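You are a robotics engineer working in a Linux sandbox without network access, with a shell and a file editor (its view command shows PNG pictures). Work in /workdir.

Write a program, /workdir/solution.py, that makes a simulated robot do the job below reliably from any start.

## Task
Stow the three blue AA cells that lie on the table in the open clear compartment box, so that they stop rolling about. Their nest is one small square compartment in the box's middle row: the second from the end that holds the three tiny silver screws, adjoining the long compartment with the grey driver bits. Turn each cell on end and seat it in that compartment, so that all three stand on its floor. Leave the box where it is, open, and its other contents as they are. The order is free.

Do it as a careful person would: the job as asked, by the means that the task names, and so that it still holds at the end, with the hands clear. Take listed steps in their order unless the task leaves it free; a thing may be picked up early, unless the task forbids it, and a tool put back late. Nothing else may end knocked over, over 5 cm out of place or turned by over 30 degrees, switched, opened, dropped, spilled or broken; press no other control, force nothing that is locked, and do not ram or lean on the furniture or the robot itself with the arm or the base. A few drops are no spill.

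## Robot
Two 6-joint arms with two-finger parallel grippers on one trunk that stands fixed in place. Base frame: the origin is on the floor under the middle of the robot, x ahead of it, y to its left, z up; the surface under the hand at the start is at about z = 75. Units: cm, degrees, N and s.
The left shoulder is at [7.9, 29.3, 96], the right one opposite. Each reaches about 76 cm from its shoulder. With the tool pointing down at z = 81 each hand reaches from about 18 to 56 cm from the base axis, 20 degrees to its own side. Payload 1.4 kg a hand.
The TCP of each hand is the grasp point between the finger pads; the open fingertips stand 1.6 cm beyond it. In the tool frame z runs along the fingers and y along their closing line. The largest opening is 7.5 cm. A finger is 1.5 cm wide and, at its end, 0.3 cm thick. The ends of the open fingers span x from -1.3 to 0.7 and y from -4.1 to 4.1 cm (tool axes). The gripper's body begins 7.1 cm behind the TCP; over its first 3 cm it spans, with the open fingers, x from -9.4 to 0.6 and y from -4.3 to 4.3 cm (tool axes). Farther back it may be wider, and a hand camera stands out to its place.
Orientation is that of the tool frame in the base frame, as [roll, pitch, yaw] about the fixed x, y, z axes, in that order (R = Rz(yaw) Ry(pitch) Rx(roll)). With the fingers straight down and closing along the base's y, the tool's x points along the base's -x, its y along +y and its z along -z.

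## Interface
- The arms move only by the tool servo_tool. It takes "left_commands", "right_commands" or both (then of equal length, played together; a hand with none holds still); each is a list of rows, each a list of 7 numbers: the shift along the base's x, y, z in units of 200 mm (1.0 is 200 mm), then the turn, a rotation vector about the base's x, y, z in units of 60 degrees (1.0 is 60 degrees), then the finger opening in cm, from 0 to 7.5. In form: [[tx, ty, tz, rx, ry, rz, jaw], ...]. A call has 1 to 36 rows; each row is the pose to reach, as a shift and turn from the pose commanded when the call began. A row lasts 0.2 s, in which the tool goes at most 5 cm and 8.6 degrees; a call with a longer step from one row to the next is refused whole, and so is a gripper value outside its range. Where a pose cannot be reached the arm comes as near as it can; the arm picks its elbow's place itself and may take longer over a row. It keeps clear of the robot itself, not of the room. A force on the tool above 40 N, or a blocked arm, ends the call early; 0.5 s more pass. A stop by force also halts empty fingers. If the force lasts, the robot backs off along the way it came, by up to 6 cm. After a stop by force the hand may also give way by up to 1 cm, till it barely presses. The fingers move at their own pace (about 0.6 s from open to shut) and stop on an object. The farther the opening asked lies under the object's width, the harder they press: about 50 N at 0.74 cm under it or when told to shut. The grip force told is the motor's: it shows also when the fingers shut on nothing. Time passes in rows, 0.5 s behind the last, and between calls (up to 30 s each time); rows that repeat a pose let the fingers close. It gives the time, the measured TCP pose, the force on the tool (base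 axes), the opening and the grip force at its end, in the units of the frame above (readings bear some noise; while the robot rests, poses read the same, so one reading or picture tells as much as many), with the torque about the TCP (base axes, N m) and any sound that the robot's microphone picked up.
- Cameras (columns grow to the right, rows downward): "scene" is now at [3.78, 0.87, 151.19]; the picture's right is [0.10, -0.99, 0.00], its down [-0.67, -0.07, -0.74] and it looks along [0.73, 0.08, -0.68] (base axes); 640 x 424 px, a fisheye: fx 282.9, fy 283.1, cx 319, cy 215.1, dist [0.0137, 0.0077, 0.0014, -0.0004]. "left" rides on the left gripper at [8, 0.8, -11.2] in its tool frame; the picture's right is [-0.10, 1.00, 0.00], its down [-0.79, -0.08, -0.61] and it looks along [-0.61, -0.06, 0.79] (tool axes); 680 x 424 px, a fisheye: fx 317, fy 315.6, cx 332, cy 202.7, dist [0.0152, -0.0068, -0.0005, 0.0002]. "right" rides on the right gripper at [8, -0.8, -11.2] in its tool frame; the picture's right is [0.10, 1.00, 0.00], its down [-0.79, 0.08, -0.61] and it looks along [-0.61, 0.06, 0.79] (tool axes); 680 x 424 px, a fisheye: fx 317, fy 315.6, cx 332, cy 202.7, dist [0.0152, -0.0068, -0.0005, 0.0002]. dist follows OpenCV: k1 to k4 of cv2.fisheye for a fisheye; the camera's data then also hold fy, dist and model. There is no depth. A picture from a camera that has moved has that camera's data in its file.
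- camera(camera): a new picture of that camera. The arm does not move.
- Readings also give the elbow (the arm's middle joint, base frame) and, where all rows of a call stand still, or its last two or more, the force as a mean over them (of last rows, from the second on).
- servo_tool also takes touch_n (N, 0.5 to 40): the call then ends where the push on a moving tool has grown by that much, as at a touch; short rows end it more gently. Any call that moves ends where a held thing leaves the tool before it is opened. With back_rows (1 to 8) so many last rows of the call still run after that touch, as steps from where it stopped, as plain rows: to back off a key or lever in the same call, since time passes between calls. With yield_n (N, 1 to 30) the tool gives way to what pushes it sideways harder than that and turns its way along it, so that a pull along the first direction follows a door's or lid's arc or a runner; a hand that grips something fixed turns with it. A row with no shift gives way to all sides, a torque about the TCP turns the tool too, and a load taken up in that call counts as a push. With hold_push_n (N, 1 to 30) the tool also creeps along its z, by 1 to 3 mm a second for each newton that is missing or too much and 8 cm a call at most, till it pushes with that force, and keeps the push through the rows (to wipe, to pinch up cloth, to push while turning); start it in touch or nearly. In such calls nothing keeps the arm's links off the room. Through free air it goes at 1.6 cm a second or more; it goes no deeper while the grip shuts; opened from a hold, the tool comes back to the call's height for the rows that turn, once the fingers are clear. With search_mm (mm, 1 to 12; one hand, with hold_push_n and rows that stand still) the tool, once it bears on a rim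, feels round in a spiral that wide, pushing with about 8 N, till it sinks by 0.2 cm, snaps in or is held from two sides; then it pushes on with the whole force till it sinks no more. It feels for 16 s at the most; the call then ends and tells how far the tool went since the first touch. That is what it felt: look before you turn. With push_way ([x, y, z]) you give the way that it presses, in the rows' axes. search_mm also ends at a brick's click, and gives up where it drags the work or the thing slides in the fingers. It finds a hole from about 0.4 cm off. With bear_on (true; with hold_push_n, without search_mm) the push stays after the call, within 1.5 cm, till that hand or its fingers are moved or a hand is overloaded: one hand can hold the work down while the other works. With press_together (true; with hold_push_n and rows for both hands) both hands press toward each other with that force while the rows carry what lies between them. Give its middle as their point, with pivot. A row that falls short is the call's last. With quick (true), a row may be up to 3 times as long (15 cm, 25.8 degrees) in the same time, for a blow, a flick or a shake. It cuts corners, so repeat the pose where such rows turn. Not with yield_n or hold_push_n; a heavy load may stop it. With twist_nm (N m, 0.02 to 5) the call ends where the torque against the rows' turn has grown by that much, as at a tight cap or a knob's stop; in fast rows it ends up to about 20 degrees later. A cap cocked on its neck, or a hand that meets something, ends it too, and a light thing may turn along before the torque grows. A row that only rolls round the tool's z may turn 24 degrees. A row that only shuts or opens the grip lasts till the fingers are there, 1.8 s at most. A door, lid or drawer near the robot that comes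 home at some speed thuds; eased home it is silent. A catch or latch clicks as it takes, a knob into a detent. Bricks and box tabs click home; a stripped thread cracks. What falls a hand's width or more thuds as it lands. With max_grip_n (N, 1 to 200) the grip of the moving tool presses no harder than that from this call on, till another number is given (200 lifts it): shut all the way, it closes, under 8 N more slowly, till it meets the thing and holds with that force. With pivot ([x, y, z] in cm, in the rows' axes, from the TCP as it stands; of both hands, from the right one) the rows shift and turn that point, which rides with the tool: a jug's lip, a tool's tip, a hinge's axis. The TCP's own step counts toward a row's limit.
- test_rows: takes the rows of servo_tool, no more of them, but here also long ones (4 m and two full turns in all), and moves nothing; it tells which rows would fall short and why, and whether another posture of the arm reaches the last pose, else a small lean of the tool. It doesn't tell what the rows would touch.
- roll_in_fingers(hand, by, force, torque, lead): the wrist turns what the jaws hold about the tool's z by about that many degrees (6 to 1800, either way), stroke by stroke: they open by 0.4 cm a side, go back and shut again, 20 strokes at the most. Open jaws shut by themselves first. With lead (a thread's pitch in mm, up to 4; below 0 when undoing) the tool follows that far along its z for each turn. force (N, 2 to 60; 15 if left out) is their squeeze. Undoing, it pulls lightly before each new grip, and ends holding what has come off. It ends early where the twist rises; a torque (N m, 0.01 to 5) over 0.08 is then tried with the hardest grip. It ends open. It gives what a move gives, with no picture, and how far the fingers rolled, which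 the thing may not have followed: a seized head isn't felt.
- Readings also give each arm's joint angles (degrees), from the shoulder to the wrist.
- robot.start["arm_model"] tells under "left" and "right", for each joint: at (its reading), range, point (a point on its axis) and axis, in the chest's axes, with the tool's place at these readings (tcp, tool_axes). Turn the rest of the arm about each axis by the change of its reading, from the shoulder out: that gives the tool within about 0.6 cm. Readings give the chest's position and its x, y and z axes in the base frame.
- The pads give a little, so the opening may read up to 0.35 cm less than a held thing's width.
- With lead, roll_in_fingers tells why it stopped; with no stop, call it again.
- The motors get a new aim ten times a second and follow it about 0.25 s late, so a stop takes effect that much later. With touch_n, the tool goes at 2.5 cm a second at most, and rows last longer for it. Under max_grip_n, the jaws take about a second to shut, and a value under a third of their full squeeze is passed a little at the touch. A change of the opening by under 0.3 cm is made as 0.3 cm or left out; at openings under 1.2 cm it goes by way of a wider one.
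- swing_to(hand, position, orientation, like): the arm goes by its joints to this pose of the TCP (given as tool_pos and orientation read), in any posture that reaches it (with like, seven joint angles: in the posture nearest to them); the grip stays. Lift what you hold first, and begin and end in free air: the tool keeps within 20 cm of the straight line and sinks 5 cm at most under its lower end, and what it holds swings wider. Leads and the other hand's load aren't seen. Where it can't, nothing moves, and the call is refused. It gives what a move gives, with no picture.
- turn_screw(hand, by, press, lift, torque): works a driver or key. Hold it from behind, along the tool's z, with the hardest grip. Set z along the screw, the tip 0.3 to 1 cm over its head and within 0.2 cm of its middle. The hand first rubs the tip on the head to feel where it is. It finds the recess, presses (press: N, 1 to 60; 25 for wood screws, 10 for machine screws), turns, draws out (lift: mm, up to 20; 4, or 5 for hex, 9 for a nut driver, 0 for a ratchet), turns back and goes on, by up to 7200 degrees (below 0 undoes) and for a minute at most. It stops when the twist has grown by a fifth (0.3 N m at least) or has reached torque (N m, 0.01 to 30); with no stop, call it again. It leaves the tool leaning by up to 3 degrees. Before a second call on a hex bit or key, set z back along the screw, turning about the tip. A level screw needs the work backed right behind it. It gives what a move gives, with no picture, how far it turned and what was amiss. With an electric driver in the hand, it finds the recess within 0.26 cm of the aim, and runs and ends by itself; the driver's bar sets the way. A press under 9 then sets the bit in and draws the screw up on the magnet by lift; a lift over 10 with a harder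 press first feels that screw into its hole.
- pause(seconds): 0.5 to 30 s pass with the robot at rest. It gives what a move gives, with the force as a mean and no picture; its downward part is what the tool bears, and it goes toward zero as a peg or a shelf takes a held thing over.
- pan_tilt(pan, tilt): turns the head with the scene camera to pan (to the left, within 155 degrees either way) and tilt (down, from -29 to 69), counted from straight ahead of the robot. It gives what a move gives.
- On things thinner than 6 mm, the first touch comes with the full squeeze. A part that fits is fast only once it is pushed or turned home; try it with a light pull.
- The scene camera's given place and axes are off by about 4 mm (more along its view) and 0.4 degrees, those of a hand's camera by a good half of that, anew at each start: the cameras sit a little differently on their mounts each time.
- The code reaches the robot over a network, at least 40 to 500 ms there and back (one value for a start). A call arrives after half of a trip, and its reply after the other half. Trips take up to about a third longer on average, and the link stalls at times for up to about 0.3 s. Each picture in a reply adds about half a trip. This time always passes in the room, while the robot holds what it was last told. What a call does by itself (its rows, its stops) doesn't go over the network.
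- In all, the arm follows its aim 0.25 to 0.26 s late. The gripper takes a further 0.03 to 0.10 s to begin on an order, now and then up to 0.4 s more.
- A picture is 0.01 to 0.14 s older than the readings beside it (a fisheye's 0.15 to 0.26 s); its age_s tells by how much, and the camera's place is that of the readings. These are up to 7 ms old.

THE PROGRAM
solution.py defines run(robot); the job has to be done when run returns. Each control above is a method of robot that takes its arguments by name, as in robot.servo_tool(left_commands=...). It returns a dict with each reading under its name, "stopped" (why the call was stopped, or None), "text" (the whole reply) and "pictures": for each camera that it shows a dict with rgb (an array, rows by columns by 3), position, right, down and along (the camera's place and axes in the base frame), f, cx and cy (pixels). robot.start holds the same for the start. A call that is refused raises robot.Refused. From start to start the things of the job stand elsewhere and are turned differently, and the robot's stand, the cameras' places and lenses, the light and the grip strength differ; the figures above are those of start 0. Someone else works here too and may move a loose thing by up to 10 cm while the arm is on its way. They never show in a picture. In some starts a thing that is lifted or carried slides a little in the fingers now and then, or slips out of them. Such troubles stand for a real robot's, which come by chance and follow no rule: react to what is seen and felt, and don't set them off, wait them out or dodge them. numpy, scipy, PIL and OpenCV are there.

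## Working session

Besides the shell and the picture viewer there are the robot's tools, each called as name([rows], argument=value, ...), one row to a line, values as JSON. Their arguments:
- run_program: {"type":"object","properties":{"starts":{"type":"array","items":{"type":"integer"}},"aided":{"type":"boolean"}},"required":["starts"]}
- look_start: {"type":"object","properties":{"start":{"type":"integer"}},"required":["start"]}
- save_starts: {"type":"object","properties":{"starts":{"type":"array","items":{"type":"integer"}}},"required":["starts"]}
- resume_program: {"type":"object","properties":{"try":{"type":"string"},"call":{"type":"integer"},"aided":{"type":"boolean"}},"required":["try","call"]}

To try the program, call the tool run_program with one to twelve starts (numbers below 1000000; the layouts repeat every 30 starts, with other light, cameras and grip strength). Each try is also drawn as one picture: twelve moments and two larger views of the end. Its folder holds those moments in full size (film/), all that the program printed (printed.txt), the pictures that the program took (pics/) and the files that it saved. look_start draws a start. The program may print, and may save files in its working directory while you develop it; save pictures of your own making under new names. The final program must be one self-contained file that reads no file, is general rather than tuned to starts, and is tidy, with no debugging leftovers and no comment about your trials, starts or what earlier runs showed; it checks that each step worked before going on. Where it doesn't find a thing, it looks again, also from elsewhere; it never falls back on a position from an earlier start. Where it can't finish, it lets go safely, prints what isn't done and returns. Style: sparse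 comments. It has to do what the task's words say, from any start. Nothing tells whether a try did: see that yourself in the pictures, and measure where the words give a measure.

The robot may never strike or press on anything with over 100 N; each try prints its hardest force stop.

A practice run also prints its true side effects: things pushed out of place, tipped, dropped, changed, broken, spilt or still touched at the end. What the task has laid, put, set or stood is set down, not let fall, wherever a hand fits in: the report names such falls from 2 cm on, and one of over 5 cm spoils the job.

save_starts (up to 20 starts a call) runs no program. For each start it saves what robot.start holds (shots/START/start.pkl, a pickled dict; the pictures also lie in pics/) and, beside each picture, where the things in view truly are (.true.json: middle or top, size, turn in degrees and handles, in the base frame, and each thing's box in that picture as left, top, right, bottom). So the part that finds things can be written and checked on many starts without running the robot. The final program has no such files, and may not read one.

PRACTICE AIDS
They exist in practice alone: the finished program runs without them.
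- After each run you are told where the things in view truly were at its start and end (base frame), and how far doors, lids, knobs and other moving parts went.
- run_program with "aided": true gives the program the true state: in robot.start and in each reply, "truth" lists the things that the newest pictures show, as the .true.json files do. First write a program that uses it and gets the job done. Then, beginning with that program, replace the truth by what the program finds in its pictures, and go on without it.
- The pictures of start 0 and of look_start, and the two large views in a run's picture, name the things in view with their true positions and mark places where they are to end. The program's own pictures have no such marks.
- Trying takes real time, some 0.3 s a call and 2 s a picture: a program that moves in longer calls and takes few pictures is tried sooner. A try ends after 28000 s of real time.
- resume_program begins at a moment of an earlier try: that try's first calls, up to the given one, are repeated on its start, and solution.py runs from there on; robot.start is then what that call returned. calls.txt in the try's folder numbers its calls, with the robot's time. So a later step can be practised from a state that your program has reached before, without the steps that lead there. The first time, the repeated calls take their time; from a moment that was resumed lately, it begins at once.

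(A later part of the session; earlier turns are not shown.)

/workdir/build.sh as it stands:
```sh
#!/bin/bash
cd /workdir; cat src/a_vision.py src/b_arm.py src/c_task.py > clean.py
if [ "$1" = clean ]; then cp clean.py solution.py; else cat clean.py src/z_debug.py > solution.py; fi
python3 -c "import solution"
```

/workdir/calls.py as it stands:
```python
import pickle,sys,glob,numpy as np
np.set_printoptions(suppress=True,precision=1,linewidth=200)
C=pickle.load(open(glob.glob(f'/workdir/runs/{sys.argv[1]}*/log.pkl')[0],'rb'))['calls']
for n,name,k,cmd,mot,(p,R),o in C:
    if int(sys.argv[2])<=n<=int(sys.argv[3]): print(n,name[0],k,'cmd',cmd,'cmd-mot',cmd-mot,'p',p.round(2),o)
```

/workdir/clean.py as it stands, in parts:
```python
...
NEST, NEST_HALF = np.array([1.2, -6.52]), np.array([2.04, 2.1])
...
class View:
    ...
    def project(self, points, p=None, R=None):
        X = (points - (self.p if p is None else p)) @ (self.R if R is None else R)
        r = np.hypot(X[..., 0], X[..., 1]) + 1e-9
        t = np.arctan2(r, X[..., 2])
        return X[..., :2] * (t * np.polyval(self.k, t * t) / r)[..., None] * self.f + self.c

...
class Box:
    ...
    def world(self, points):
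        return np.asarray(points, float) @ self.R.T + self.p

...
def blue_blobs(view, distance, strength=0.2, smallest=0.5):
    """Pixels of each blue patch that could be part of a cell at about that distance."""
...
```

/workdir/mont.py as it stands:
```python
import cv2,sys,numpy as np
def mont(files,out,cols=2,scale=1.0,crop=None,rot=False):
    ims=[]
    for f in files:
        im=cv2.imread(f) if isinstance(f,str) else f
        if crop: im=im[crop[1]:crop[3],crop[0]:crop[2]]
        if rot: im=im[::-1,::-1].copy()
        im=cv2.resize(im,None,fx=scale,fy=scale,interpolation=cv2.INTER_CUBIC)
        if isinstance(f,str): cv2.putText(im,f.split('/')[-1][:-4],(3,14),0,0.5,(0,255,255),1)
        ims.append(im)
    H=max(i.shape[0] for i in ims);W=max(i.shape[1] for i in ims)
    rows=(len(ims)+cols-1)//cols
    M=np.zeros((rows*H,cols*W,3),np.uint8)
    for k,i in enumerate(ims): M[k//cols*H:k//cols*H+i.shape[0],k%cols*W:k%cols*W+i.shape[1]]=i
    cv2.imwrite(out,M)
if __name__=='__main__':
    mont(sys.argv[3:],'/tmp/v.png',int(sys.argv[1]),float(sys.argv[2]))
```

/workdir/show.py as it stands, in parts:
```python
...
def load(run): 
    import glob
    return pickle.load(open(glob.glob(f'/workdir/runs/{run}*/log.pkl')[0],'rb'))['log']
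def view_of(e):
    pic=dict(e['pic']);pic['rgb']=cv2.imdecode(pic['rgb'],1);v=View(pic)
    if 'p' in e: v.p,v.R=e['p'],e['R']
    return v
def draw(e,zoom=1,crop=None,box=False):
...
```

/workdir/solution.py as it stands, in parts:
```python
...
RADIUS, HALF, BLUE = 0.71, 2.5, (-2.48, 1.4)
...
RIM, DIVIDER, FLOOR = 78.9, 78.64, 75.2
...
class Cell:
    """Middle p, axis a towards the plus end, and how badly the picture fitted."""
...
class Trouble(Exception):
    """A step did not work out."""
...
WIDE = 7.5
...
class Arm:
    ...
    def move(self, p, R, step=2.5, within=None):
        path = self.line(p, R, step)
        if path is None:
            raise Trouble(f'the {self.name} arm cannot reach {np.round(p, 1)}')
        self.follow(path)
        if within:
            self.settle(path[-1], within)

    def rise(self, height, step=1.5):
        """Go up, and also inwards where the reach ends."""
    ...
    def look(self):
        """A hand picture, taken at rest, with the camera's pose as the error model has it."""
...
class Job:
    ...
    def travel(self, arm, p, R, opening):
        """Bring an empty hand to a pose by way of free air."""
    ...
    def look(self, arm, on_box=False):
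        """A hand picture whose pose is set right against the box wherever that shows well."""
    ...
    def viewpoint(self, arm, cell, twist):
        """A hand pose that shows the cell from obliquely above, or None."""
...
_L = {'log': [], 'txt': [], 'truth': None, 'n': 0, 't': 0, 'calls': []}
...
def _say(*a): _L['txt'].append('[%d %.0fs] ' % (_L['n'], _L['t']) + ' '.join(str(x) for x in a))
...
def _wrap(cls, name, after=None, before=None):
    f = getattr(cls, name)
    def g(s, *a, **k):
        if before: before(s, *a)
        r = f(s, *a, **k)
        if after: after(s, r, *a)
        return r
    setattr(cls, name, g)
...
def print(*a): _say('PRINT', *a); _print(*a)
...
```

```bash
cd /workdir && python3 calls.py 020_start22 137 146; python3 calls.py 020_start17 138 147; sed -n 138,146p runs/020_start22/calls.txt | cut -c1-300
```

```text
137 r 2 cmd [ 60.   36.7 121.1 -19.7  88.7   3.6] cmd-mot [-0.3  0.8  0.2  0.6 -0.1 -0.1] p [27.8 10.2 76.7] 1.27
139 r 58 cmd [ 24.2  45.4 109.2  51.3 129.6 -53.6] cmd-mot [ 0.2  0.5 -0.2  0.3  0.6  0.2] p [ 35.9 -30.6  80.9] 1.27
140 r 3 cmd [ 24.2  47.3 109.2  49.  129.7 -53.6] cmd-mot [ 0.2  1.2 -0.2 -0.3  0.3  0.2] p [ 36.  -30.6  80.2] 1.27
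141 r 2 cmd [ 24.2  48.2 109.   48.4 128.6 -53.6] cmd-mot [ 0.1  1.6 -0.  -1.3 -0.8  0.2] p [ 36.  -30.5  80.1] 1.27
142 r 1 cmd [ 24.1  46.4 109.1  49.6 129.4 -53.8] cmd-mot [ 0.1 -0.   0.1 -0.3 -0.2  0. ] p [ 36.  -30.6  80.2] 1.29
143 r 2 cmd [ 24.1  46.4 109.1  49.6 129.4 -53.8] cmd-mot [ 0.2 -0.   0.1 -0.3 -0.1  0.1] p [ 36.  -30.6  80.2] 4.48
144 r 4 cmd [ 23.4  38.2 108.4  57.8 129.4 -53.8] cmd-mot [-0.1 -0.7 -0.4  0.6 -0.1  0.1] p [ 36.1 -30.6  84.7] 4.48
145 r 23 cmd [ -6.4   8.2 131.   21.1  85.7  -2.1] cmd-mot [-0.2 -0.7  0.2 -0.3 -0.2  0.5] p [ 35.7 -31.6  83.5] 3.59
138 r 2 cmd [ 57.   25.9 141.6 -33.7  87.9   0.5] cmd-mot [ 0.3  0.7  0.4 -0.7  0.1  0.2] p [27.9  2.2 76.8] 1.25
140 r 53 cmd [ 26.4  42.8 113.7  46.7 131.4 -51.2] cmd-mot [ 0.1  0.8 -0.8  1.1  0.5  0.4] p [ 36.  -30.3  80.9] 1.29
141 r 3 cmd [ 26.4  44.8 113.3  44.3 131.4 -51.2] cmd-mot [ 0.2  1.1 -0.3 -0.5  0.4  0.2] p [ 36.2 -30.2  80.2] 1.29
142 r 2 cmd [ 26.4  45.6 114.2  43.6 131.4 -51.2] cmd-mot [ 0.1  1.5  0.5 -1.1 -0.   0.4] p [ 36.2 -30.3  80.1] 1.29
143 r 1 cmd [ 26.3  44.  113.7  44.7 131.4 -51.6] cmd-mot [ 0.1 -0.   0.1 -0.3 -0.1  0.1] p [ 36.3 -30.3  80.2] 1.29
144 r 2 cmd [ 26.3  44.  113.7  44.7 131.4 -51.6] cmd-mot [ 0.1 -0.   0.1 -0.3 -0.1  0. ] p [ 36.3 -30.3  80.3] 4.49
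145 r 4 cmd [ 25.7  35.5 112.8  53.3 131.4 -51.6] cmd-mot [-0.2 -0.8 -0.1 -0.2 -0.1 -0.1] p [ 36.3 -30.3  84.8] 4.49
146 r 23 cmd [ -6.2   4.5 134.3  17.9  87.4  -2.1] cmd-mot [-0.1 -0.4  0.2 -0.5 -0.2  0.5] p [ 35.9 -31.5  83.6] 3.6
138 241.4 s servo_tool
139 246.4 s servo_tool
140 247.6 s servo_tool
141 248.7 s servo_tool
142 249.5 s servo_tool
143 250.7 s servo_tool
144 252.1 s servo_tool
145 257.4 s servo_tool
146 257.5 s camera
```

```bash
cd /workdir && python3 show.py 018_start9 | tr -d ' ' | cut -c1-900; grep -n "seated" runs/018_start9/dbg.txt | cut -c1-150; python3 show.py 020_start20 | tr -d ' ' | tail -c 200
```

```text
[(7,'s'),(9,'r'),(11,'r'),(13,'r'),(15,'r'),(17,'r'),(19,'r'),(21,'r'),(23,'r'),(25,'r'),(27,'r'),(29,'r'),(31,'r'),(48,'r'),(50,'r'),(70,'r'),(77,'r'),(80,'r'),(82,'r'),(86,'r'),(97,'r'),(103,'s'),(105,'l'),(107,'l'),(109,'l'),(111,'l'),(113,'l'),(115,'l'),(117,'l'),(134,'l'),(139,'r'),(141,'r'),(158,'r'),(166,'r'),(170,'r'),(175,'r'),(179,'r'),(190,'r'),(196,'s'),(198,'l'),(200,'l'),(215,'l'),(220,'r'),(222,'r'),(241,'r'),(249,'r'),(255,'r'),(261,'r'),(263,'r'),(284,'s'),(286,'r'),(288,'r'),(295,'r'),(298,'r'),(304,'r'),(310,'r'),(323,'r')]
35:[97 166s] seated [-0.91 -0.94] moved [-0.02 -0.02] score 0.85 err [-0.01  0.04  0.  ] yaw 170.0 tilt 90
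68:[190 327s] seated [-0.89 -0.84] moved [0.02 0.1 ] score 0.87 err [0.01 0.14 0.  ] yaw 167.0 tilt 90
69:[190 327s] seated [ 1.08 -0.96] moved [-0.02  0.02] score 0.77 err [0.08 0.02 0.  ] yaw 149.0 tilt 90
119:[323 523s] seated [-0.38 -0.38] moved [0.5  0.46] score 0.62 err [-0.46  0.01  0.2 ] yaw -152.0 tilt 58
120:[323 523s] seated [ 1.33 -1.47] moved [ 0.26 -0.5 ] score 0.85 err [-0.03 -0.04  0.  ] yaw 162.0 tilt 90
121:[323 523s] seated [-0.4   0.95] moved [-0.18 -0.1 ] score 0.72 err [ 0.   -0.06  0.  ] yaw 166.0 tilt 90
140,'r'),(142,'r'),(161,'r'),(167,'r'),(170,'r'),(178,'r'),(183,'r'),(194,'r'),(200,'s'),(202,'l'),(204,'l'),(221,'r'),(223,'r'),(238,'r'),(245,'r'),(249,'r'),(251,'r'),(259,'r'),(264,'r'),(275,'r')]
```

```bash
cd /workdir && python3 - <<'E'
from show import *
ims=[]
for run,ns in (('018_start9',(97,190,284,323)),('020_start20',(202,275))):
    for e in load(run):
        if e['n'] in ns:
            v=view_of(e); b=Box(*e['box']['p'][:2],e['box']['yaw']) if 'box' in e else Box(41.8,0,0)
            if 'box' not in e:
                t=[t for t in load(run)[1]['truth'] if 'box' in t['name']]; b=Box(*t[0]['centre'][:2],0) if t else b
            u,w=v.project(b.world([*NEST,79])).astype(int); h=70 if e['cam']!='scene' else 35
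            u=int(np.clip(u,h,v.size[0]-h));w=int(np.clip(w,h,v.size[1]-h))
            a=cv2.resize(v.rgb[w-h:w+h,u-h:u+h].astype(np.uint8),(280,280),interpolation=cv2.INTER_CUBIC)
            c=cv2.resize(np.clip(v.blue[w-h:w+h,u-h:u+h]*500,0,255).astype(np.uint8),(280,280))
            ims.append(np.vstack([a,np.dstack([c]*3)]))
cv2.imwrite('/tmp/v.png',np.hstack(ims)[...,::-1])
E
```

```text
(no output)
```

View /tmp/v.png

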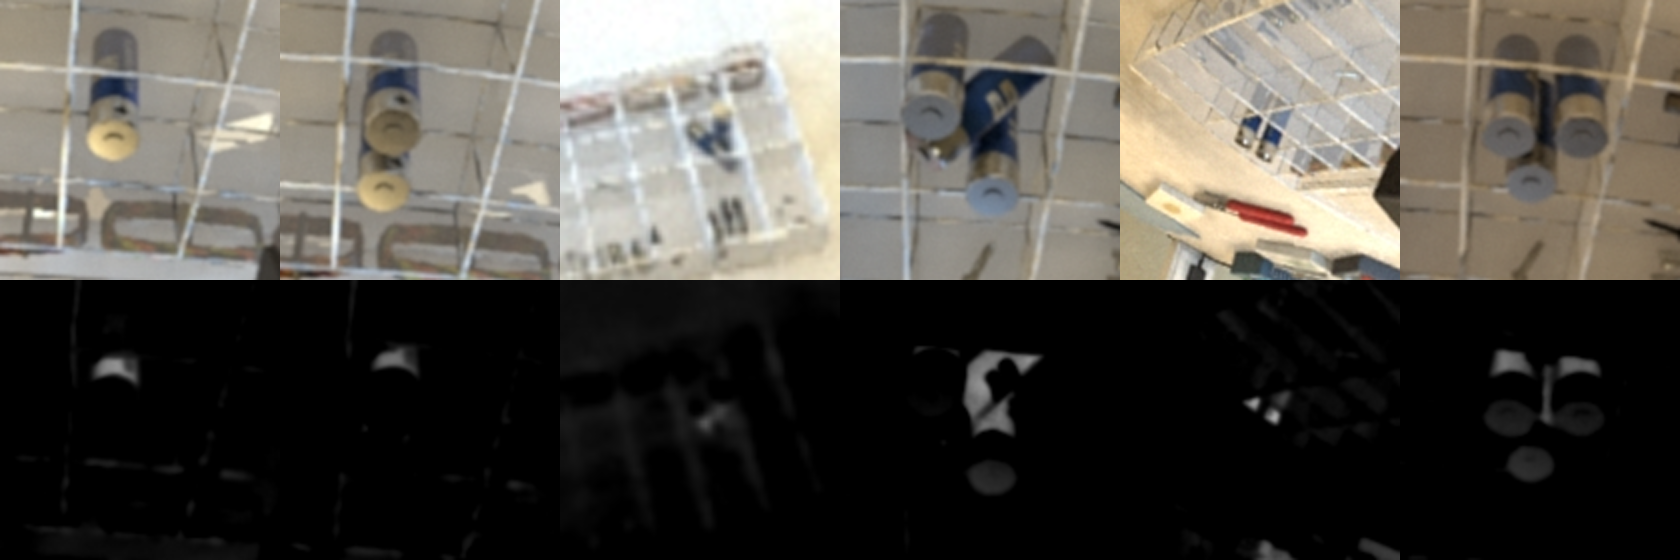

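```bash
cd /workdir && cp -r src src_v20 && python3 - <<'E'
from show import *
L=load('018_start9');print([t for t in L[-1]['truth']])
E
cat > /tmp/drop.py <<'E'

# ---- data gathering: let go over the box ----
_rng = None
def _views(job, tag):
    arm = job.right
    nest = Cell(job.box.world([*NEST, FLOOR + HALF]))
    for twist in (0, 60, -60, 100):
        pose = job.viewpoint(arm, nest, twist)
        _say('view', twist, pose is not None)
        if pose:
            job.travel(arm, *pose, WIDE); job.look(arm); _L['log'][-1]['audit'] = (tag, twist, [c.p for c in job.seated])
_creep = Arm.creep
def _drop(s, p, R):
    global _rng
    job = _L['job']
    if _rng is None: _rng = np.random.default_rng(int(abs(job.robot.start['left_tool_pos'][0] * 1000))); _L['first'] = _rng.integers(0, 3); _L['k'] = 0
    _L['k'] += 1
    if _L['k'] <= _L['first']: return _creep(s, p, R)
    p0, R0 = s.pose()
    d = np.array([_rng.uniform(-0.8, 0.8), _rng.choice([_rng.uniform(-7, 0), _rng.uniform(-1.5, 0.5)]), 0])
    s.move(p0 + d - [0, 1.5, 0], R0); s.jaw = 3; s.move(p0 + d + [0, 1.5, 0], R0, step=0.7)
    _say('DROP', d); s.jaw = WIDE; s.rise(3)
    _views(job, 'drop%d' % _L['k'])
    if _L['k'] == 3: job.setbacks += [np.zeros(3)] * 9
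    raise Trouble('dropped')
Arm.creep = _drop
_wrap(Job, 'verify', lambda s, r, *a: _views(s, 'seat%d' % _L['k']))
E
./build.sh && cat /tmp/drop.py >> solution.py && python3 -c "import solution"
```

```text
[{'name': 'aa battery', 'centre': [53.0, -10.8, 77.7], 'size': [5.0, 1.4, 1.5], 'yaw': 166.0, 'tilt': 90, 'foot_top_z': [75.2, 80.2]}, {'name': 'aa battery', 'centre': [53.5, -12.2, 77.5], 'size': [5.0, 1.4, 1.5], 'yaw': -152.0, 'tilt': 58, 'foot_top_z': [75.0, 80.0]}, {'name': 'aa battery', 'centre': [54.8, -13.2, 77.7], 'size': [5.0, 1.4, 1.5], 'yaw': 162.0, 'tilt': 90, 'foot_top_z': [75.2, 80.2]}, {'name': 'compartment box', 'centre': [52.1, -5.3, 76.9], 'size': [26.4, 18.0, 3.9], 'yaw': 91.0, 'tilt': 0, 'foot_top_z': [75.0, 78.9]}]
```

run_program(starts=[24,25,26,27,28,29], aided=true)

```text
start 24: the program ran to its end; ended at 476 s after 245 calls; force stops 0; side effects: none; picture: runs/021_start24/film.png
truly, at the start (base frame, cm): aa battery middle [46.4, 17.4, 75.7], turned 120.0 degrees; spare compartment top [42.9, -16.6, 75.2], turned 90.0 degrees; aa battery middle [37.9, -33.7, 75.7], turned -8.0 degrees; aa battery middle [28.2, 18.0, 75.7], turned -74.0 degrees; flat driver bit middle [37.1, -17.4, 75.5], turned -90.0 degrees; cross driver bit middle [37.1, -16.4, 75.5], turned -92.0 degrees; bit holder middle [35.9, -15.1, 75.6], turned 88.0 degrees; servo lead hank middle [49.6, -20.2, 76.7], turned 90.0 degrees; black screw middle [35.0, -12.2, 75.5], turned 44.0 degrees; compartment box middle [41.8, -10.0, 76.9], turned 90.0 degrees; black screw middle [37.4, -10.7, 75.5], turned 83.0 degrees; servo lead hank middle [49.6, -13.9, 76.4], turned 90.0 degrees; steel bolt middle [35.8, -9.3, 75.4], turned 96.0 degrees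; steel bolt middle [35.5, -8.9, 75.4], turned -83.0 degrees; hex nut middle [36.2, 2.0, 75.4], turned 176.0 degrees; hex nut middle [34.6, 1.6, 75.4], turned 130.0 degrees
truly, at the end (base frame, cm): aa battery middle [46.4, 17.4, 75.7], turned 120.0 degrees; spare compartment top [43.0, -16.6, 75.2], turned 90.0 degrees; aa battery middle [43.1, -16.5, 77.4], turned -133.0 degrees; aa battery middle [42.1, -21.9, 77.7], turned 30.0 degrees; rudder middle [58.4, 50.7, 90.6], turned to 0.0 degrees (shut 0.0, open 25.0); flat driver bit middle [37.1, -17.4, 75.5], turned -90.0 degrees; cross driver bit middle [37.1, -16.4, 75.5], turned -92.0 degrees; elevator middle [59.1, 50.9, 84.2], turned to -0.0 degrees (shut 0.0, open 25.0); bit holder middle [35.9, -15.1, 75.7], turned 88.0 degrees; servo lead hank middle [49.6, -20.1, 76.7], turned 90.0 degrees; pliers middle [60.8, -51.7, 75.8], turned -118.0 degrees; steel bolt middle [35.8, -9.3, 75.5], turned 96.0 degrees; tail wheel middle [60.8, 50.6, 76.3], turned to -0.0 degrees (shut 0.0, open 360.0); steel bolt middle [35.5, -8.9, 75.5], turned -83.0 degrees; compartment box middle [41.8, -10.0, 76.9], turned 90.0 degrees; steel bolt middle [35.7, -7.8, 75.5], turned 94.0 degrees
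truly, parts that move: rudder turns from 0 (shut) to 25 (open) degrees: 0 at the start, 0 to 0 on the way, 0 at the end; elevator turns from 0 (shut) to 25 (open) degrees: -0 at the start, -0 to -0 on the way, -0 at the end; tail wheel turns from 0 (shut) to 360 (open) degrees: -0 at the start, -0 to -0 on the way, -0 at the end
Setback: dropped
Setback: dropped
seated 1

start 25: the program ran to its end; ended at 450 s after 265 calls; force stops 0; side effects: none; picture: runs/021_start25/film.png
truly, at the start (base frame, cm): aa battery middle [56.9, 20.6, 75.7], turned 118.0 degrees; spare compartment top [47.9, -11.6, 75.2], turned 90.0 degrees; aa battery middle [38.3, -29.0, 75.7], turned -83.0 degrees; aa battery middle [37.5, 13.2, 75.7], turned 159.0 degrees; flat driver bit middle [42.1, -12.4, 75.5], turned -90.0 degrees; bit holder middle [40.9, -10.1, 75.6], turned 88.0 degrees; cross driver bit middle [42.1, -11.4, 75.5], turned -92.0 degrees; black screw middle [42.4, -5.7, 75.5], turned 83.0 degrees; steel bolt middle [40.8, -4.3, 75.4], turned 96.0 degrees; steel bolt middle [40.5, -3.9, 75.4], turned -83.0 degrees; steel bolt middle [40.7, -2.8, 75.4], turned 94.0 degrees; compartment box middle [46.8, -5.0, 76.9], turned 90.0 degrees; brass bolt middle [41.1, -2.2, 75.4], turned -88.0 degrees; steel bolt middle [40.8, -1.3, 75.4], turned 89.0 degrees; servo lead hank middle [54.6, -15.2, 76.7], turned 90.0 degrees; nylon wing screw middle [40.5, 0.1, 75.5], turned 90.0 degrees
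truly, at the end (base frame, cm): aa battery middle [48.1, -21.9, 75.7], turned 90.0 degrees; spare compartment top [48.0, -11.6, 75.2], turned 90.0 degrees; aa battery middle [46.9, -12.3, 77.7], turned 167.0 degrees; aa battery middle [49.2, -12.7, 77.7], turned 167.0 degrees; rudder middle [63.4, 55.7, 90.6], turned to 0.0 degrees (shut 0.0, open 25.0); elevator middle [64.1, 55.9, 84.2], turned to -0.0 degrees (shut 0.0, open 25.0); flat driver bit middle [42.1, -12.4, 75.5], turned -90.0 degrees; cross driver bit middle [42.1, -11.4, 75.5], turned -92.0 degrees; bit holder middle [40.9, -10.1, 75.6], turned 88.0 degrees; black screw middle [40.0, -7.2, 75.5], turned 44.0 degrees; hex nut middle [39.6, 6.6, 75.4], turned 130.0 degrees; servo lead hank middle [54.6, -15.2, 76.7], turned 90.0 degrees; hex nut middle [41.2, 7.0, 75.4], turned 176.0 degrees; tail wheel middle [65.8, 55.6, 76.3], turned to -0.0 degrees (shut 0.0, open 360.0); pliers middle [65.8, -46.7, 75.8], turned -118.0 degrees
truly, parts that move: rudder turns from 0 (shut) to 25 (open) degrees: 0 at the start, 0 to 0 on the way, 0 at the end; elevator turns from 0 (shut) to 25 (open) degrees: -0 at the start, -0 to -0 on the way, -0 at the end; tail wheel turns from 0 (shut) to 360 (open) degrees: -0 at the start, -0 to -0 on the way, -0 at the end; right box catch turns from 0 (shut) to 80 (open) degrees: 80 at the start, 80 to 80 on the way, 80 at the end; compartment box lid turns from 0 (shut) to 181 (open) degrees: 181 at the start, 181 to 181 on the way, 181 at the end
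Setback: dropped
seated 2

start 26: the program ran to its end; ended at 446 s after 256 calls; force stops 0; side effects: none; picture: runs/021_start26/film.png
truly, at the start (base frame, cm): aa battery middle [49.9, 23.3, 75.7], turned -35.0 degrees; spare compartment top [48.0, -6.6, 75.2], turned 90.0 degrees; aa battery middle [45.0, -35.8, 75.7], turned 59.0 degrees; aa battery middle [40.7, 22.8, 75.7], turned 129.0 degrees; bit holder middle [40.9, -5.1, 75.6], turned 88.0 degrees; flat driver bit middle [42.1, -7.4, 75.5], turned -90.0 degrees; cross driver bit middle [42.1, -6.4, 75.5], turned -92.0 degrees; steel bolt middle [40.8, 0.7, 75.4], turned 96.0 degrees; steel bolt middle [40.5, 1.1, 75.4], turned -83.0 degrees; steel bolt middle [40.7, 2.2, 75.4], turned 94.0 degrees; brass bolt middle [41.1, 2.8, 75.4], turned -88.0 degrees; steel bolt middle [40.8, 3.7, 75.4], turned 89.0 degrees; compartment box middle [46.8, 0.0, 76.9], turned 90.0 degrees; nylon wing screw middle [40.5, 5.1, 75.5], turned 90.0 degrees; nylon wing screw middle [40.7, 6.0, 75.5], turned -90.0 degrees; nylon wing screw middle [40.5, 6.9, 75.5], turned 90.0 degrees
truly, at the end (base frame, cm): aa battery middle [48.5, -10.1, 77.7], turned 162.0 degrees; spare compartment top [48.0, -6.6, 75.2], turned 90.0 degrees; aa battery middle [46.9, -7.5, 77.7], turned 162.0 degrees; aa battery middle [49.1, -7.5, 77.7], turned 162.0 degrees; hex nut middle [39.6, 11.6, 75.4], turned 130.0 degrees; rudder middle [63.4, 60.7, 90.6], turned to 0.0 degrees (shut 0.0, open 25.0); hex nut middle [39.6, 9.9, 75.4], turned 107.0 degrees; elevator middle [64.1, 60.9, 84.2], turned to -0.0 degrees (shut 0.0, open 25.0); nylon wing screw middle [40.7, 7.8, 75.5], turned -90.0 degrees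; nylon wing screw middle [40.5, 6.9, 75.5], turned 90.0 degrees; nylon wing screw middle [40.7, 6.0, 75.5], turned -90.0 degrees; flat driver bit middle [42.1, -7.4, 75.5], turned -90.0 degrees; nylon wing screw middle [40.5, 5.1, 75.5], turned 90.0 degrees; cross driver bit middle [42.1, -6.4, 75.5], turned -92.0 degrees; pliers middle [65.8, -41.7, 75.8], turned -118.0 degrees
truly, parts that move: rudder turns from 0 (shut) to 25 (open) degrees: 0 at the start, 0 to 0 on the way, 0 at the end; elevator turns from 0 (shut) to 25 (open) degrees: -0 at the start, -0 to -0 on the way, -0 at the end; servo tester power button slides from 0 (shut) to 2 (open) mm: -0 at the start, -0 to -0 on the way, -0 at the end; servo tester knob turns from -120 (shut) to 120 (open) degrees: -120 at the start, -120 to -120 on the way, -120 at the end; compartment box lid turns from 0 (shut) to 181 (open) degrees: 181 at the start, 181 to 181 on the way, 181 at the end
Setback: dropped
seated 2

start 27: the program ran to its end; ended at 439 s after 217 calls; force stops 0; side effects: none; picture: runs/021_start27/film.png
truly, at the start (base frame, cm): aa battery middle [54.0, 6.4, 75.7], turned 31.0 degrees; spare compartment top [52.9, -16.6, 75.2], turned 90.0 degrees; aa battery middle [36.3, -37.4, 75.7], turned -89.0 degrees; aa battery middle [39.8, 14.4, 75.7], turned -143.0 degrees; flat driver bit middle [47.1, -17.4, 75.5], turned -90.0 degrees; bit holder middle [45.9, -15.1, 75.6], turned 88.0 degrees; cross driver bit middle [47.1, -16.4, 75.5], turned -92.0 degrees; black screw middle [47.4, -10.7, 75.5], turned 83.0 degrees; steel bolt middle [45.8, -9.3, 75.4], turned 96.0 degrees; steel bolt middle [45.5, -8.9, 75.4], turned -83.0 degrees; steel bolt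 middle [45.7, -7.8, 75.4], turned 94.0 degrees; brass bolt middle [46.1, -7.2, 75.4], turned -88.0 degrees; compartment box middle [51.8, -10.0, 76.9], turned 90.0 degrees; steel bolt middle [45.8, -6.3, 75.4], turned 89.0 degrees; servo lead hank middle [59.6, -20.2, 76.7], turned 90.0 degrees; nylon wing screw middle [45.5, -4.9, 75.5], turned 90.0 degrees
truly, at the end (base frame, cm): aa battery middle [53.0, -21.2, 77.4], turned 142.0 degrees; spare compartment top [53.0, -16.6, 75.2], turned 90.0 degrees; aa battery middle [51.5, -25.3, 77.5], turned 68.0 degrees; aa battery middle [52.1, -17.4, 77.7], turned 52.0 degrees; bit holder middle [46.0, -15.1, 75.7], turned 88.0 degrees; black screw middle [45.0, -12.2, 75.5], turned 44.0 degrees; rudder middle [68.4, 50.7, 90.6], turned to 0.0 degrees (shut 0.0, open 25.0); black screw middle [47.5, -10.7, 75.5], turned 83.0 degrees; steel bolt middle [45.8, -9.3, 75.5], turned 97.0 degrees; steel bolt middle [45.5, -8.9, 75.5], turned -83.0 degrees; elevator middle [69.1, 50.9, 84.2], turned to -0.0 degrees (shut 0.0, open 25.0); steel bolt middle [45.7, -7.8, 75.5], turned 94.0 degrees; servo lead hank middle [59.6, -20.2, 76.7], turned 90.0 degrees
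truly, parts that move: rudder turns from 0 (shut) to 25 (open) degrees: 0 at the start, 0 to 0 on the way, 0 at the end; elevator turns from 0 (shut) to 25 (open) degrees: -0 at the start, -0 to -0 on the way, -0 at the end; compartment box lid turns from 0 (shut) to 181 (open) degrees: 181 at the start, 181 to 181 on the way, 181 at the end
Setback: dropped
Setback: dropped
Setback: dropped
seated 0

start 28: the program ran to its end; ended at 503 s after 298 calls; force stops 0; side effects: none; picture: runs/021_start28/film.png
truly, at the start (base frame, cm): aa battery middle [55.6, 16.2, 75.7], turned 163.0 degrees; spare compartment top [52.9, -11.6, 75.2], turned 90.0 degrees; aa battery middle [45.4, -23.6, 75.7], turned -38.0 degrees; aa battery middle [49.1, 16.8, 75.7], turned -82.0 degrees; bit holder middle [45.9, -10.1, 75.6], turned 88.0 degrees; steel bolt middle [45.5, -3.9, 75.4], turned -83.0 degrees; cross driver bit middle [47.1, -11.4, 75.5], turned -92.0 degrees; flat driver bit middle [47.1, -12.4, 75.5], turned -90.0 degrees; nylon wing screw middle [45.5, 1.9, 75.5], turned 90.0 degrees; nylon wing screw middle [45.7, 1.0, 75.5], turned -90.0 degrees; nylon wing screw middle [45.7, 2.8, 75.5], turned -90.0 degrees; compartment box middle [51.8, -5.0, 76.9], turned 90.0 degrees; servo lead hank middle [59.6, -8.9, 76.4], turned 90.0 degrees; servo lead hank middle [59.6, -15.2, 76.7], turned 90.0 degrees; servo lead hank middle [59.6, -1.0, 76.4], turned 90.0 degrees; rudder middle [68.4, 55.7, 90.6], turned to 0.0 degrees (shut 0.0, open 25.0)
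truly, at the end (base frame, cm): aa battery middle [51.9, -16.6, 77.7], turned 60.0 degrees; spare compartment top [52.9, -11.6, 75.2], turned 90.0 degrees; aa battery middle [49.5, -12.5, 77.8], turned -46.0 degrees; aa battery middle [53.4, -11.3, 77.5], turned -132.0 degrees; short screw middle [45.6, -16.8, 75.4], turned 141.0 degrees; short screw middle [47.7, -16.5, 75.4], turned -6.0 degrees; short screw middle [46.8, -15.6, 75.4], turned -82.0 degrees; flat driver bit middle [47.1, -13.1, 75.5], turned 90.0 degrees; cross driver bit middle [46.8, -11.1, 75.5], turned -89.0 degrees; rudder middle [68.4, 55.7, 90.6], turned to 0.0 degrees (shut 0.0, open 25.0); bit holder middle [45.9, -10.1, 75.7], turned 88.0 degrees; hex nut middle [44.6, 6.6, 75.4], turned 130.0 degrees; black screw middle [45.0, -7.2, 75.5], turned 44.0 degrees; elevator middle [69.1, 55.9, 84.2], turned to -0.0 degrees (shut 0.0, open 25.0); hex nut middle [46.2, 7.0, 75.4], turned 176.0 degrees
truly, parts that move: rudder turns from 0 (shut) to 25 (open) degrees: 0 at the start, 0 to 0 on the way, 0 at the end; compartment box lid turns from 0 (shut) to 181 (open) degrees: 181 at the start, 181 to 181 on the way, 181 at the end; right box catch turns from 0 (shut) to 80 (open) degrees: 80 at the start, 80 to 80 on the way, 80 at the end; elevator turns from 0 (shut) to 25 (open) degrees: -0 at the start, -0 to -0 on the way, -0 at the end; tail wheel turns from 0 (shut) to 360 (open) degrees: -0 at the start, -0 to -0 on the way, -0 at the end
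Setback: something is in the way of the left hand
Setback: dropped
Setback: the cell is not where it was
Setback: dropped
seated 1

start 29: the program ran to its end; ended at 461 s after 230 calls; force stops 0; side effects: none; picture: runs/021_start29/film.png
truly, at the start (base frame, cm): aa battery middle [54.0, 17.8, 75.7], turned -155.0 degrees; spare compartment top [48.0, -6.6, 75.2], turned 90.0 degrees; aa battery middle [47.3, -20.1, 75.7], turned -35.0 degrees; aa battery middle [33.0, 18.6, 75.7], turned 65.0 degrees; bit holder middle [40.9, -5.1, 75.6], turned 88.0 degrees; flat driver bit middle [42.1, -7.4, 75.5], turned -90.0 degrees; cross driver bit middle [42.1, -6.4, 75.5], turned -92.0 degrees; steel bolt middle [40.5, 1.1, 75.4], turned -83.0 degrees; steel bolt middle [40.7, 2.2, 75.4], turned 94.0 degrees; brass bolt middle [41.1, 2.8, 75.4], turned -88.0 degrees; steel bolt middle [40.8, 3.7, 75.4], turned 89.0 degrees; nylon wing screw middle [40.5, 5.1, 75.5], turned 90.0 degrees; compartment box middle [46.8, 0.0, 76.9], turned 90.0 degrees; nylon wing screw middle [40.5, 6.9, 75.5], turned 90.0 degrees; nylon wing screw middle [40.7, 7.8, 75.5], turned -90.0 degrees; servo lead hank middle [54.6, -10.2, 76.7], turned 90.0 degrees
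truly, at the end (base frame, cm): aa battery middle [48.0, -10.2, 77.8], turned 98.0 degrees; spare compartment top [47.9, -6.6, 75.2], turned 90.0 degrees; aa battery middle [47.0, -7.7, 77.7], turned 171.0 degrees; aa battery middle [33.0, 18.6, 75.7], turned 65.0 degrees; rudder middle [63.4, 60.7, 90.6], turned to 0.0 degrees (shut 0.0, open 25.0); hex nut middle [41.2, 12.0, 75.4], turned 176.0 degrees; hex nut middle [41.2, 10.3, 75.4], turned 153.0 degrees; elevator middle [64.1, 60.9, 84.2], turned to -0.0 degrees (shut 0.0, open 25.0); flat driver bit middle [42.1, -7.4, 75.5], turned -90.0 degrees; nylon wing screw middle [40.7, 7.8, 75.5], turned -90.0 degrees; nylon wing screw middle [40.5, 6.9, 75.5], turned 90.0 degrees; cross driver bit middle [42.1, -6.4, 75.5], turned -92.0 degrees; bit holder middle [40.9, -5.1, 75.7], turned 88.0 degrees; pliers middle [65.8, -41.7, 75.8], turned -118.0 degrees; nylon wing screw middle [40.7, 6.0, 75.5], turned -90.0 degrees
truly, parts that move: rudder turns from 0 (shut) to 25 (open) degrees: 0 at the start, 0 to 0 on the way, 0 at the end; elevator turns from 0 (shut) to 25 (open) degrees: -0 at the start, -0 to -0 on the way, -0 at the end; compartment box lid turns from 0 (shut) to 181 (open) degrees: 181 at the start, 181 to 181 on the way, 181 at the end
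Setback: the cell is not where it was
Setback: dropped
Setback: the jaws missed the cell
Setback: dropped
seated 1
```

```bash
cd /workdir && grep -B7 -A7 "in the way" runs/021_start28/dbg.txt | grep -v "  fix" | cut -c1-160; echo; grep -B4 -A3 "not where" runs/021_start28/dbg.txt | grep -v "  fix"| cut -c1-160;  echo -----; grep -B6 -A6 "not where\|missed" runs/021_start29/dbg.txt | grep -v "  fix"| cut -c1-160; grep -h "view" runs/021*/dbg.txt | cut -d']' -f2 | sort | uniq -c
```

```text
[132 224s] view 100 True
[140 240s] survey [51.04 -4.58  0.  ] 0.5 [array([ 4.21, 21.82])]
[142 245s] obs l off 6.3 loc [ 3.84 21.09 75.66] yaw 163 lean 90 mis 0.09 ev 2.4 err [ 0.04 -0.11 -0.04] yaw 163.0 tilt 0
[144 248s] obs l off 0.3 loc [ 4.02 20.94 75.6 ] yaw 164 lean 90 mis 0.08 ev 4.9 err [ 0.22 -0.26 -0.1 ] yaw 163.0 tilt 0
[149 252s] PRINT Setback: something is in the way of the left hand
[155 260s] survey [51.04 -4.58  0.  ] 0.5 [array([ -5.57, -19.21]), array([ 4.14, 21.19])]
[157 264s] obs r off 1.3 loc [ -6.27 -18.45  75.68] yaw -37 lean 90 mis 0.08 ev 1.8 err [ 0.13  0.15 -0.02] yaw -38.0 tilt 0
[159 268s] obs r off 0.0 loc [ -6.3  -18.45  75.66] yaw -37 lean 90 mis 0.06 ev 3.6 err [ 0.1   0.15 -0.04] yaw -38.0 tilt 0
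[162 273s] grip 0 1.3 tip [ -6.95 -18.    75.22]
[162 273s] carry r [ -4.   -23.    75.71] yaw 45 tilt 0 held [-0.19  0.    1.18]

[215 360s] PRINT Setback: dropped
[221 369s] survey [51.04 -4.58  0.  ] 0.5 [array([  0.03, -19.55]), array([ 4.34, 21.92])]
[223 373s] PRINT Setback: the cell is not where it was
[229 381s] survey [51.04 -4.58  0.  ] 0.5 [array([ 4.25, 21.28])]
[231 386s] obs l off 10.6 loc [ 3.87 21.08 75.66] yaw 163 lean 90 mis 0.09 ev 2.4 err [ 0.07 -0.12 -0.04] yaw 163.0 tilt 0
-----
[84 154s] view 100 True
[92 173s] survey [46.26 -0.49  0.  ] 1.0 [array([-11.6 ,  16.04]), array([-14.04,  19.64]), array([-9.61, 20.99]), array([ 7.34, 17.64])]
[102 198s] cal left [0.85 0.86 0.89 0.76 0.83] [-0.05  0.01 -0.04] 4
[104 204s] PRINT Setback: the cell is not where it was
[110 212s] survey [46.26 -0.49  0.  ] 1.0 [array([ 7.19, 17.55]), array([-9.94, 22.33]), array([-13.13,  19.42])]
[112 218s] obs l off 10.4 loc [ 7.12 17.67 75.68] yaw -154 lean 90 mis 0.12 ev 1.9 err [-0.08 -0.13 -0.02] yaw -155.0 tilt 0
[114 222s] obs l off 0.1 loc [ 7.16 17.57 75.64] yaw -154 lean 90 mis 0.10 ev 3.6 err [-0.04 -0.23 -0.06] yaw -155.0 tilt 0
[119 230s] grip 0 1.3 tip [ 6.55 17.42 75.11]
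--
[188 376s] obs r off 1.9 loc [ -3.98 -16.68  77.49] yaw -180 lean 0 mis 0.10 ev 0.0 err [ 0.52 -1.18 -0.01] yaw -178.0 tilt 90
[190 378s] obs r off 0.3 loc [ -4.05 -16.39  77.5 ] yaw -180 lean 0 mis 0.07 ev 1.0 err [ 0.45 -0.89 -0.  ] yaw -178.0 tilt 90
[193 383s] grip 0 0.0 tip [ -4.23 -16.17  78.89]
[194 384s] grip 3.6 3.6 tip [ -4.17 -16.2   78.78]
[194 384s] PRINT Setback: the jaws missed the cell
[200 394s] survey [46.26 -0.49  0.  ] 1.0 [array([ -4.05, -16.39]), array([  0.11, -19.36]), array([-11.47,  15.7 ]), array([-13.7 ,  19.31])]
[202 399s] obs r off 1.8 loc [ -4.12 -14.55  77.5 ] yaw -180 lean 0 mis 0.15 ev 0.0 err [ 0.58  0.45 -0.  ] yaw -176.0 tilt 90
[204 403s] obs r off 0.4 loc [ -4.48 -14.3   77.5 ] yaw -180 lean 0 mis 0.12 ev 1.0 err [ 0.22  0.7  -0.  ] yaw -176.0 tilt 90
[204 403s] plan [0.55 0.4 ] [ 1. -1.] (np.float64(1.0), 20)
     18  view -60 True
     18  view 0 True
     18  view 100 True
     18  view 60 True
```

```bash
cd /workdir && python3 - <<'E'
from show import *
rows=[]
for s in range(24,30):
    A=[e for e in load(f'021_start{s}') if 'audit' in e and e['audit'][0].startswith('drop')]
    for tag in sorted({e['audit'][0] for e in A}):
        ims=[]
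        for e in A:
            if e['audit'][0]!=tag or e['audit'][1]==100: continue
            v=view_of(e); b=Box(*e['box']['p'][:2],e['box']['yaw'])
            u,w=v.project(b.world([NEST[0],NEST[1]-2,78])).astype(int); h=100
            u=int(np.clip(u,h,v.size[0]-h));w=int(np.clip(w,h,v.size[1]-h))
            a=v.rgb[w-h:w+h,u-h:u+h].astype(np.uint8).copy(); cv2.putText(a,f'{s} {tag} {e["audit"][1]}',(2,12),0,.45,(255,0,0),1); ims.append(a)
        while len(ims)<3: ims.append(np.zeros_like(ims[0]))
        rows.append(np.hstack(ims))
while len(rows)%2: rows.append(np.zeros_like(rows[0]))
cv2.imwrite('/tmp/v.png',np.vstack([np.hstack(rows[i:i+2]) for i in range(0,len(rows),2)])[...,::-1])
E
```

```text
(no output)
```

View /tmp/v.png

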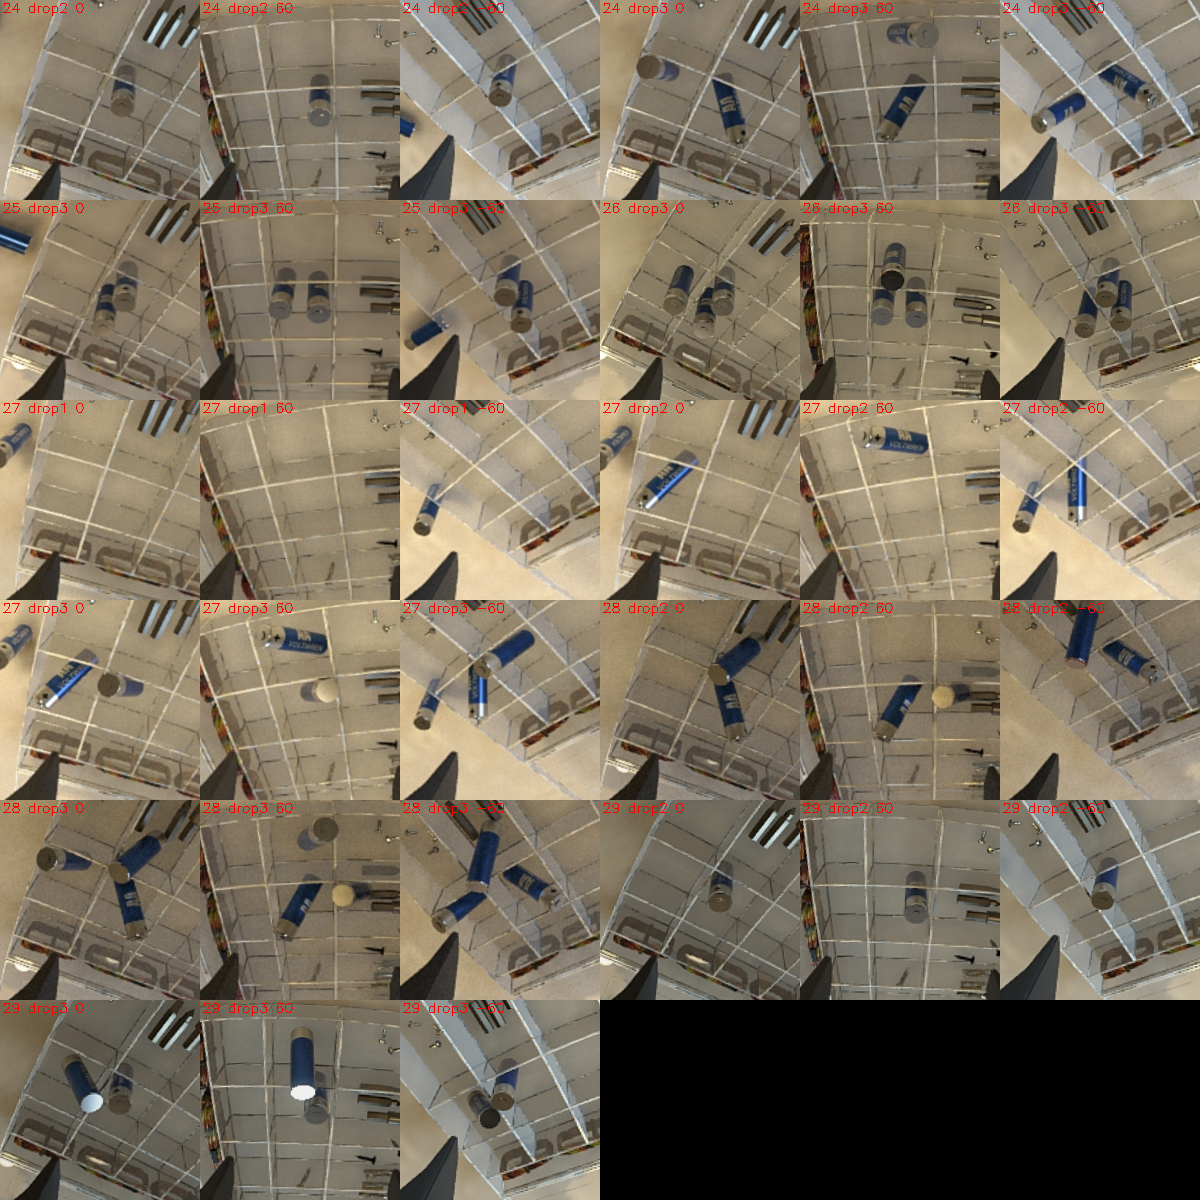

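```bash
cd /workdir && python3 calls.py 021_start28 143 150; python3 - <<'E'
from show import *
L={e['n']:e for e in load('021_start29')}
ims=[]
for n in (92,104,188,190):
    e=L[n];v=view_of(e);im=draw(e)
    for b in blue_blobs(v,*((90,.15,.4) if e['cam']=='scene' else (22,))): im[b[:,1],b[:,0],0]=255
    ims.append(im[:,:640])
cv2.imwrite('/tmp/v.png',np.vstack([np.hstack(ims[:2]),np.hstack(ims[2:])])[...,::-1])
E
grep -A3 "^\[18[0-9] \|^\[19[0] " runs/021_start29/dbg.txt | cut -c1-150 | head -12
```

```text
143 l 5 cmd [14.7 61.9 51.5 53.9 86.9 -2.4] cmd-mot [-0.1  0.6  0.7 -0.3 -0.  -0.2] p [54.6 16.6 80.6] 3.6
145 l 3 cmd [15.5 63.3 52.  52.  87.7 -1.5] cmd-mot [ 0.3  0.8 -0.8  0.6  0.2  0.4] p [54.5 16.6 78.7] 3.6
146 l 1 cmd [15.5 63.5 51.3 52.5 87.7 -1.5] cmd-mot [ 0.3  0.9 -1.4  0.8  0.2  0.5] p [54.4 16.6 78.7] 3.6
147 l 1 cmd [15.5 63.6 50.7 52.8 87.7 -1.5] cmd-mot [ 0.3  0.9 -0.6  0.4  0.2  0.4] p [54.7 16.5 79.1] 3.6
148 l 1 cmd [15.5 63.6 52.  52.8 87.7 -1.5] cmd-mot [ 0.3  0.1  0.8 -0.4  0.3  0.4] p [54.3 16.6 78.5] 3.6
149 l 1 cmd [15.2 63.4 51.2 53.2 87.4 -1.9] cmd-mot [ 0.1 -0.1  0.6 -0.6  0.   0.1] p [54.4 16.6 78.8] 3.6
150 l 5 cmd [15.2 50.3 50.2 66.3 87.4 -1.9] cmd-mot [ 0.1 -1.9  1.7 -1.   0.1  0.1] p [51.6 17.4 89. ] 3.6
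[182 360s] survey [46.26 -0.49  0.  ] 1.0 [array([ -3.67, -15.75]), array([-13.81,  19.87]), array([  0.11, -19.36])]
[184 365s]   fix 0.90 [-0.01  0.09  0.04] [ 0.13  0.13 -0.07]
[184 365s] obs r off 6.7 loc [ -3.85 -15.08  77.5 ] yaw -180 lean 0 mis 0.13 ev 0.0 err [ 0.65  0.42 -0.  ] yaw -178.0 tilt 90
[186 369s]   fix 0.88 [ 0.06 -0.06  0.  ] [-0.07 -0.08  0.09]
[186 369s] obs r off 0.4 loc [ -4.2  -14.83  77.5 ] yaw -180 lean 0 mis 0.12 ev 1.0 err [ 0.3   0.67 -0.  ] yaw -178.0 tilt 90
[186 369s] plan [0.55 0.4 ] [ 1. -1.] (np.float64(1.0), 20)
[188 376s]   fix 0.58 [0. 0. 0.] [0. 0. 0.]
[188 376s] obs r off 1.9 loc [ -3.98 -16.68  77.49] yaw -180 lean 0 mis 0.10 ev 0.0 err [ 0.52 -1.18 -0.01] yaw -178.0 tilt 90
[190 378s]   fix 0.47 [0. 0. 0.] [0. 0. 0.]
[190 378s] obs r off 0.3 loc [ -4.05 -16.39  77.5 ] yaw -180 lean 0 mis 0.07 ev 1.0 err [ 0.45 -0.89 -0.  ] yaw -178.0 tilt 90
[193 383s] grip 0 0.0 tip [ -4.23 -16.17  78.89]
[194 384s] grip 3.6 3.6 tip [ -4.17 -16.2   78.78]
```

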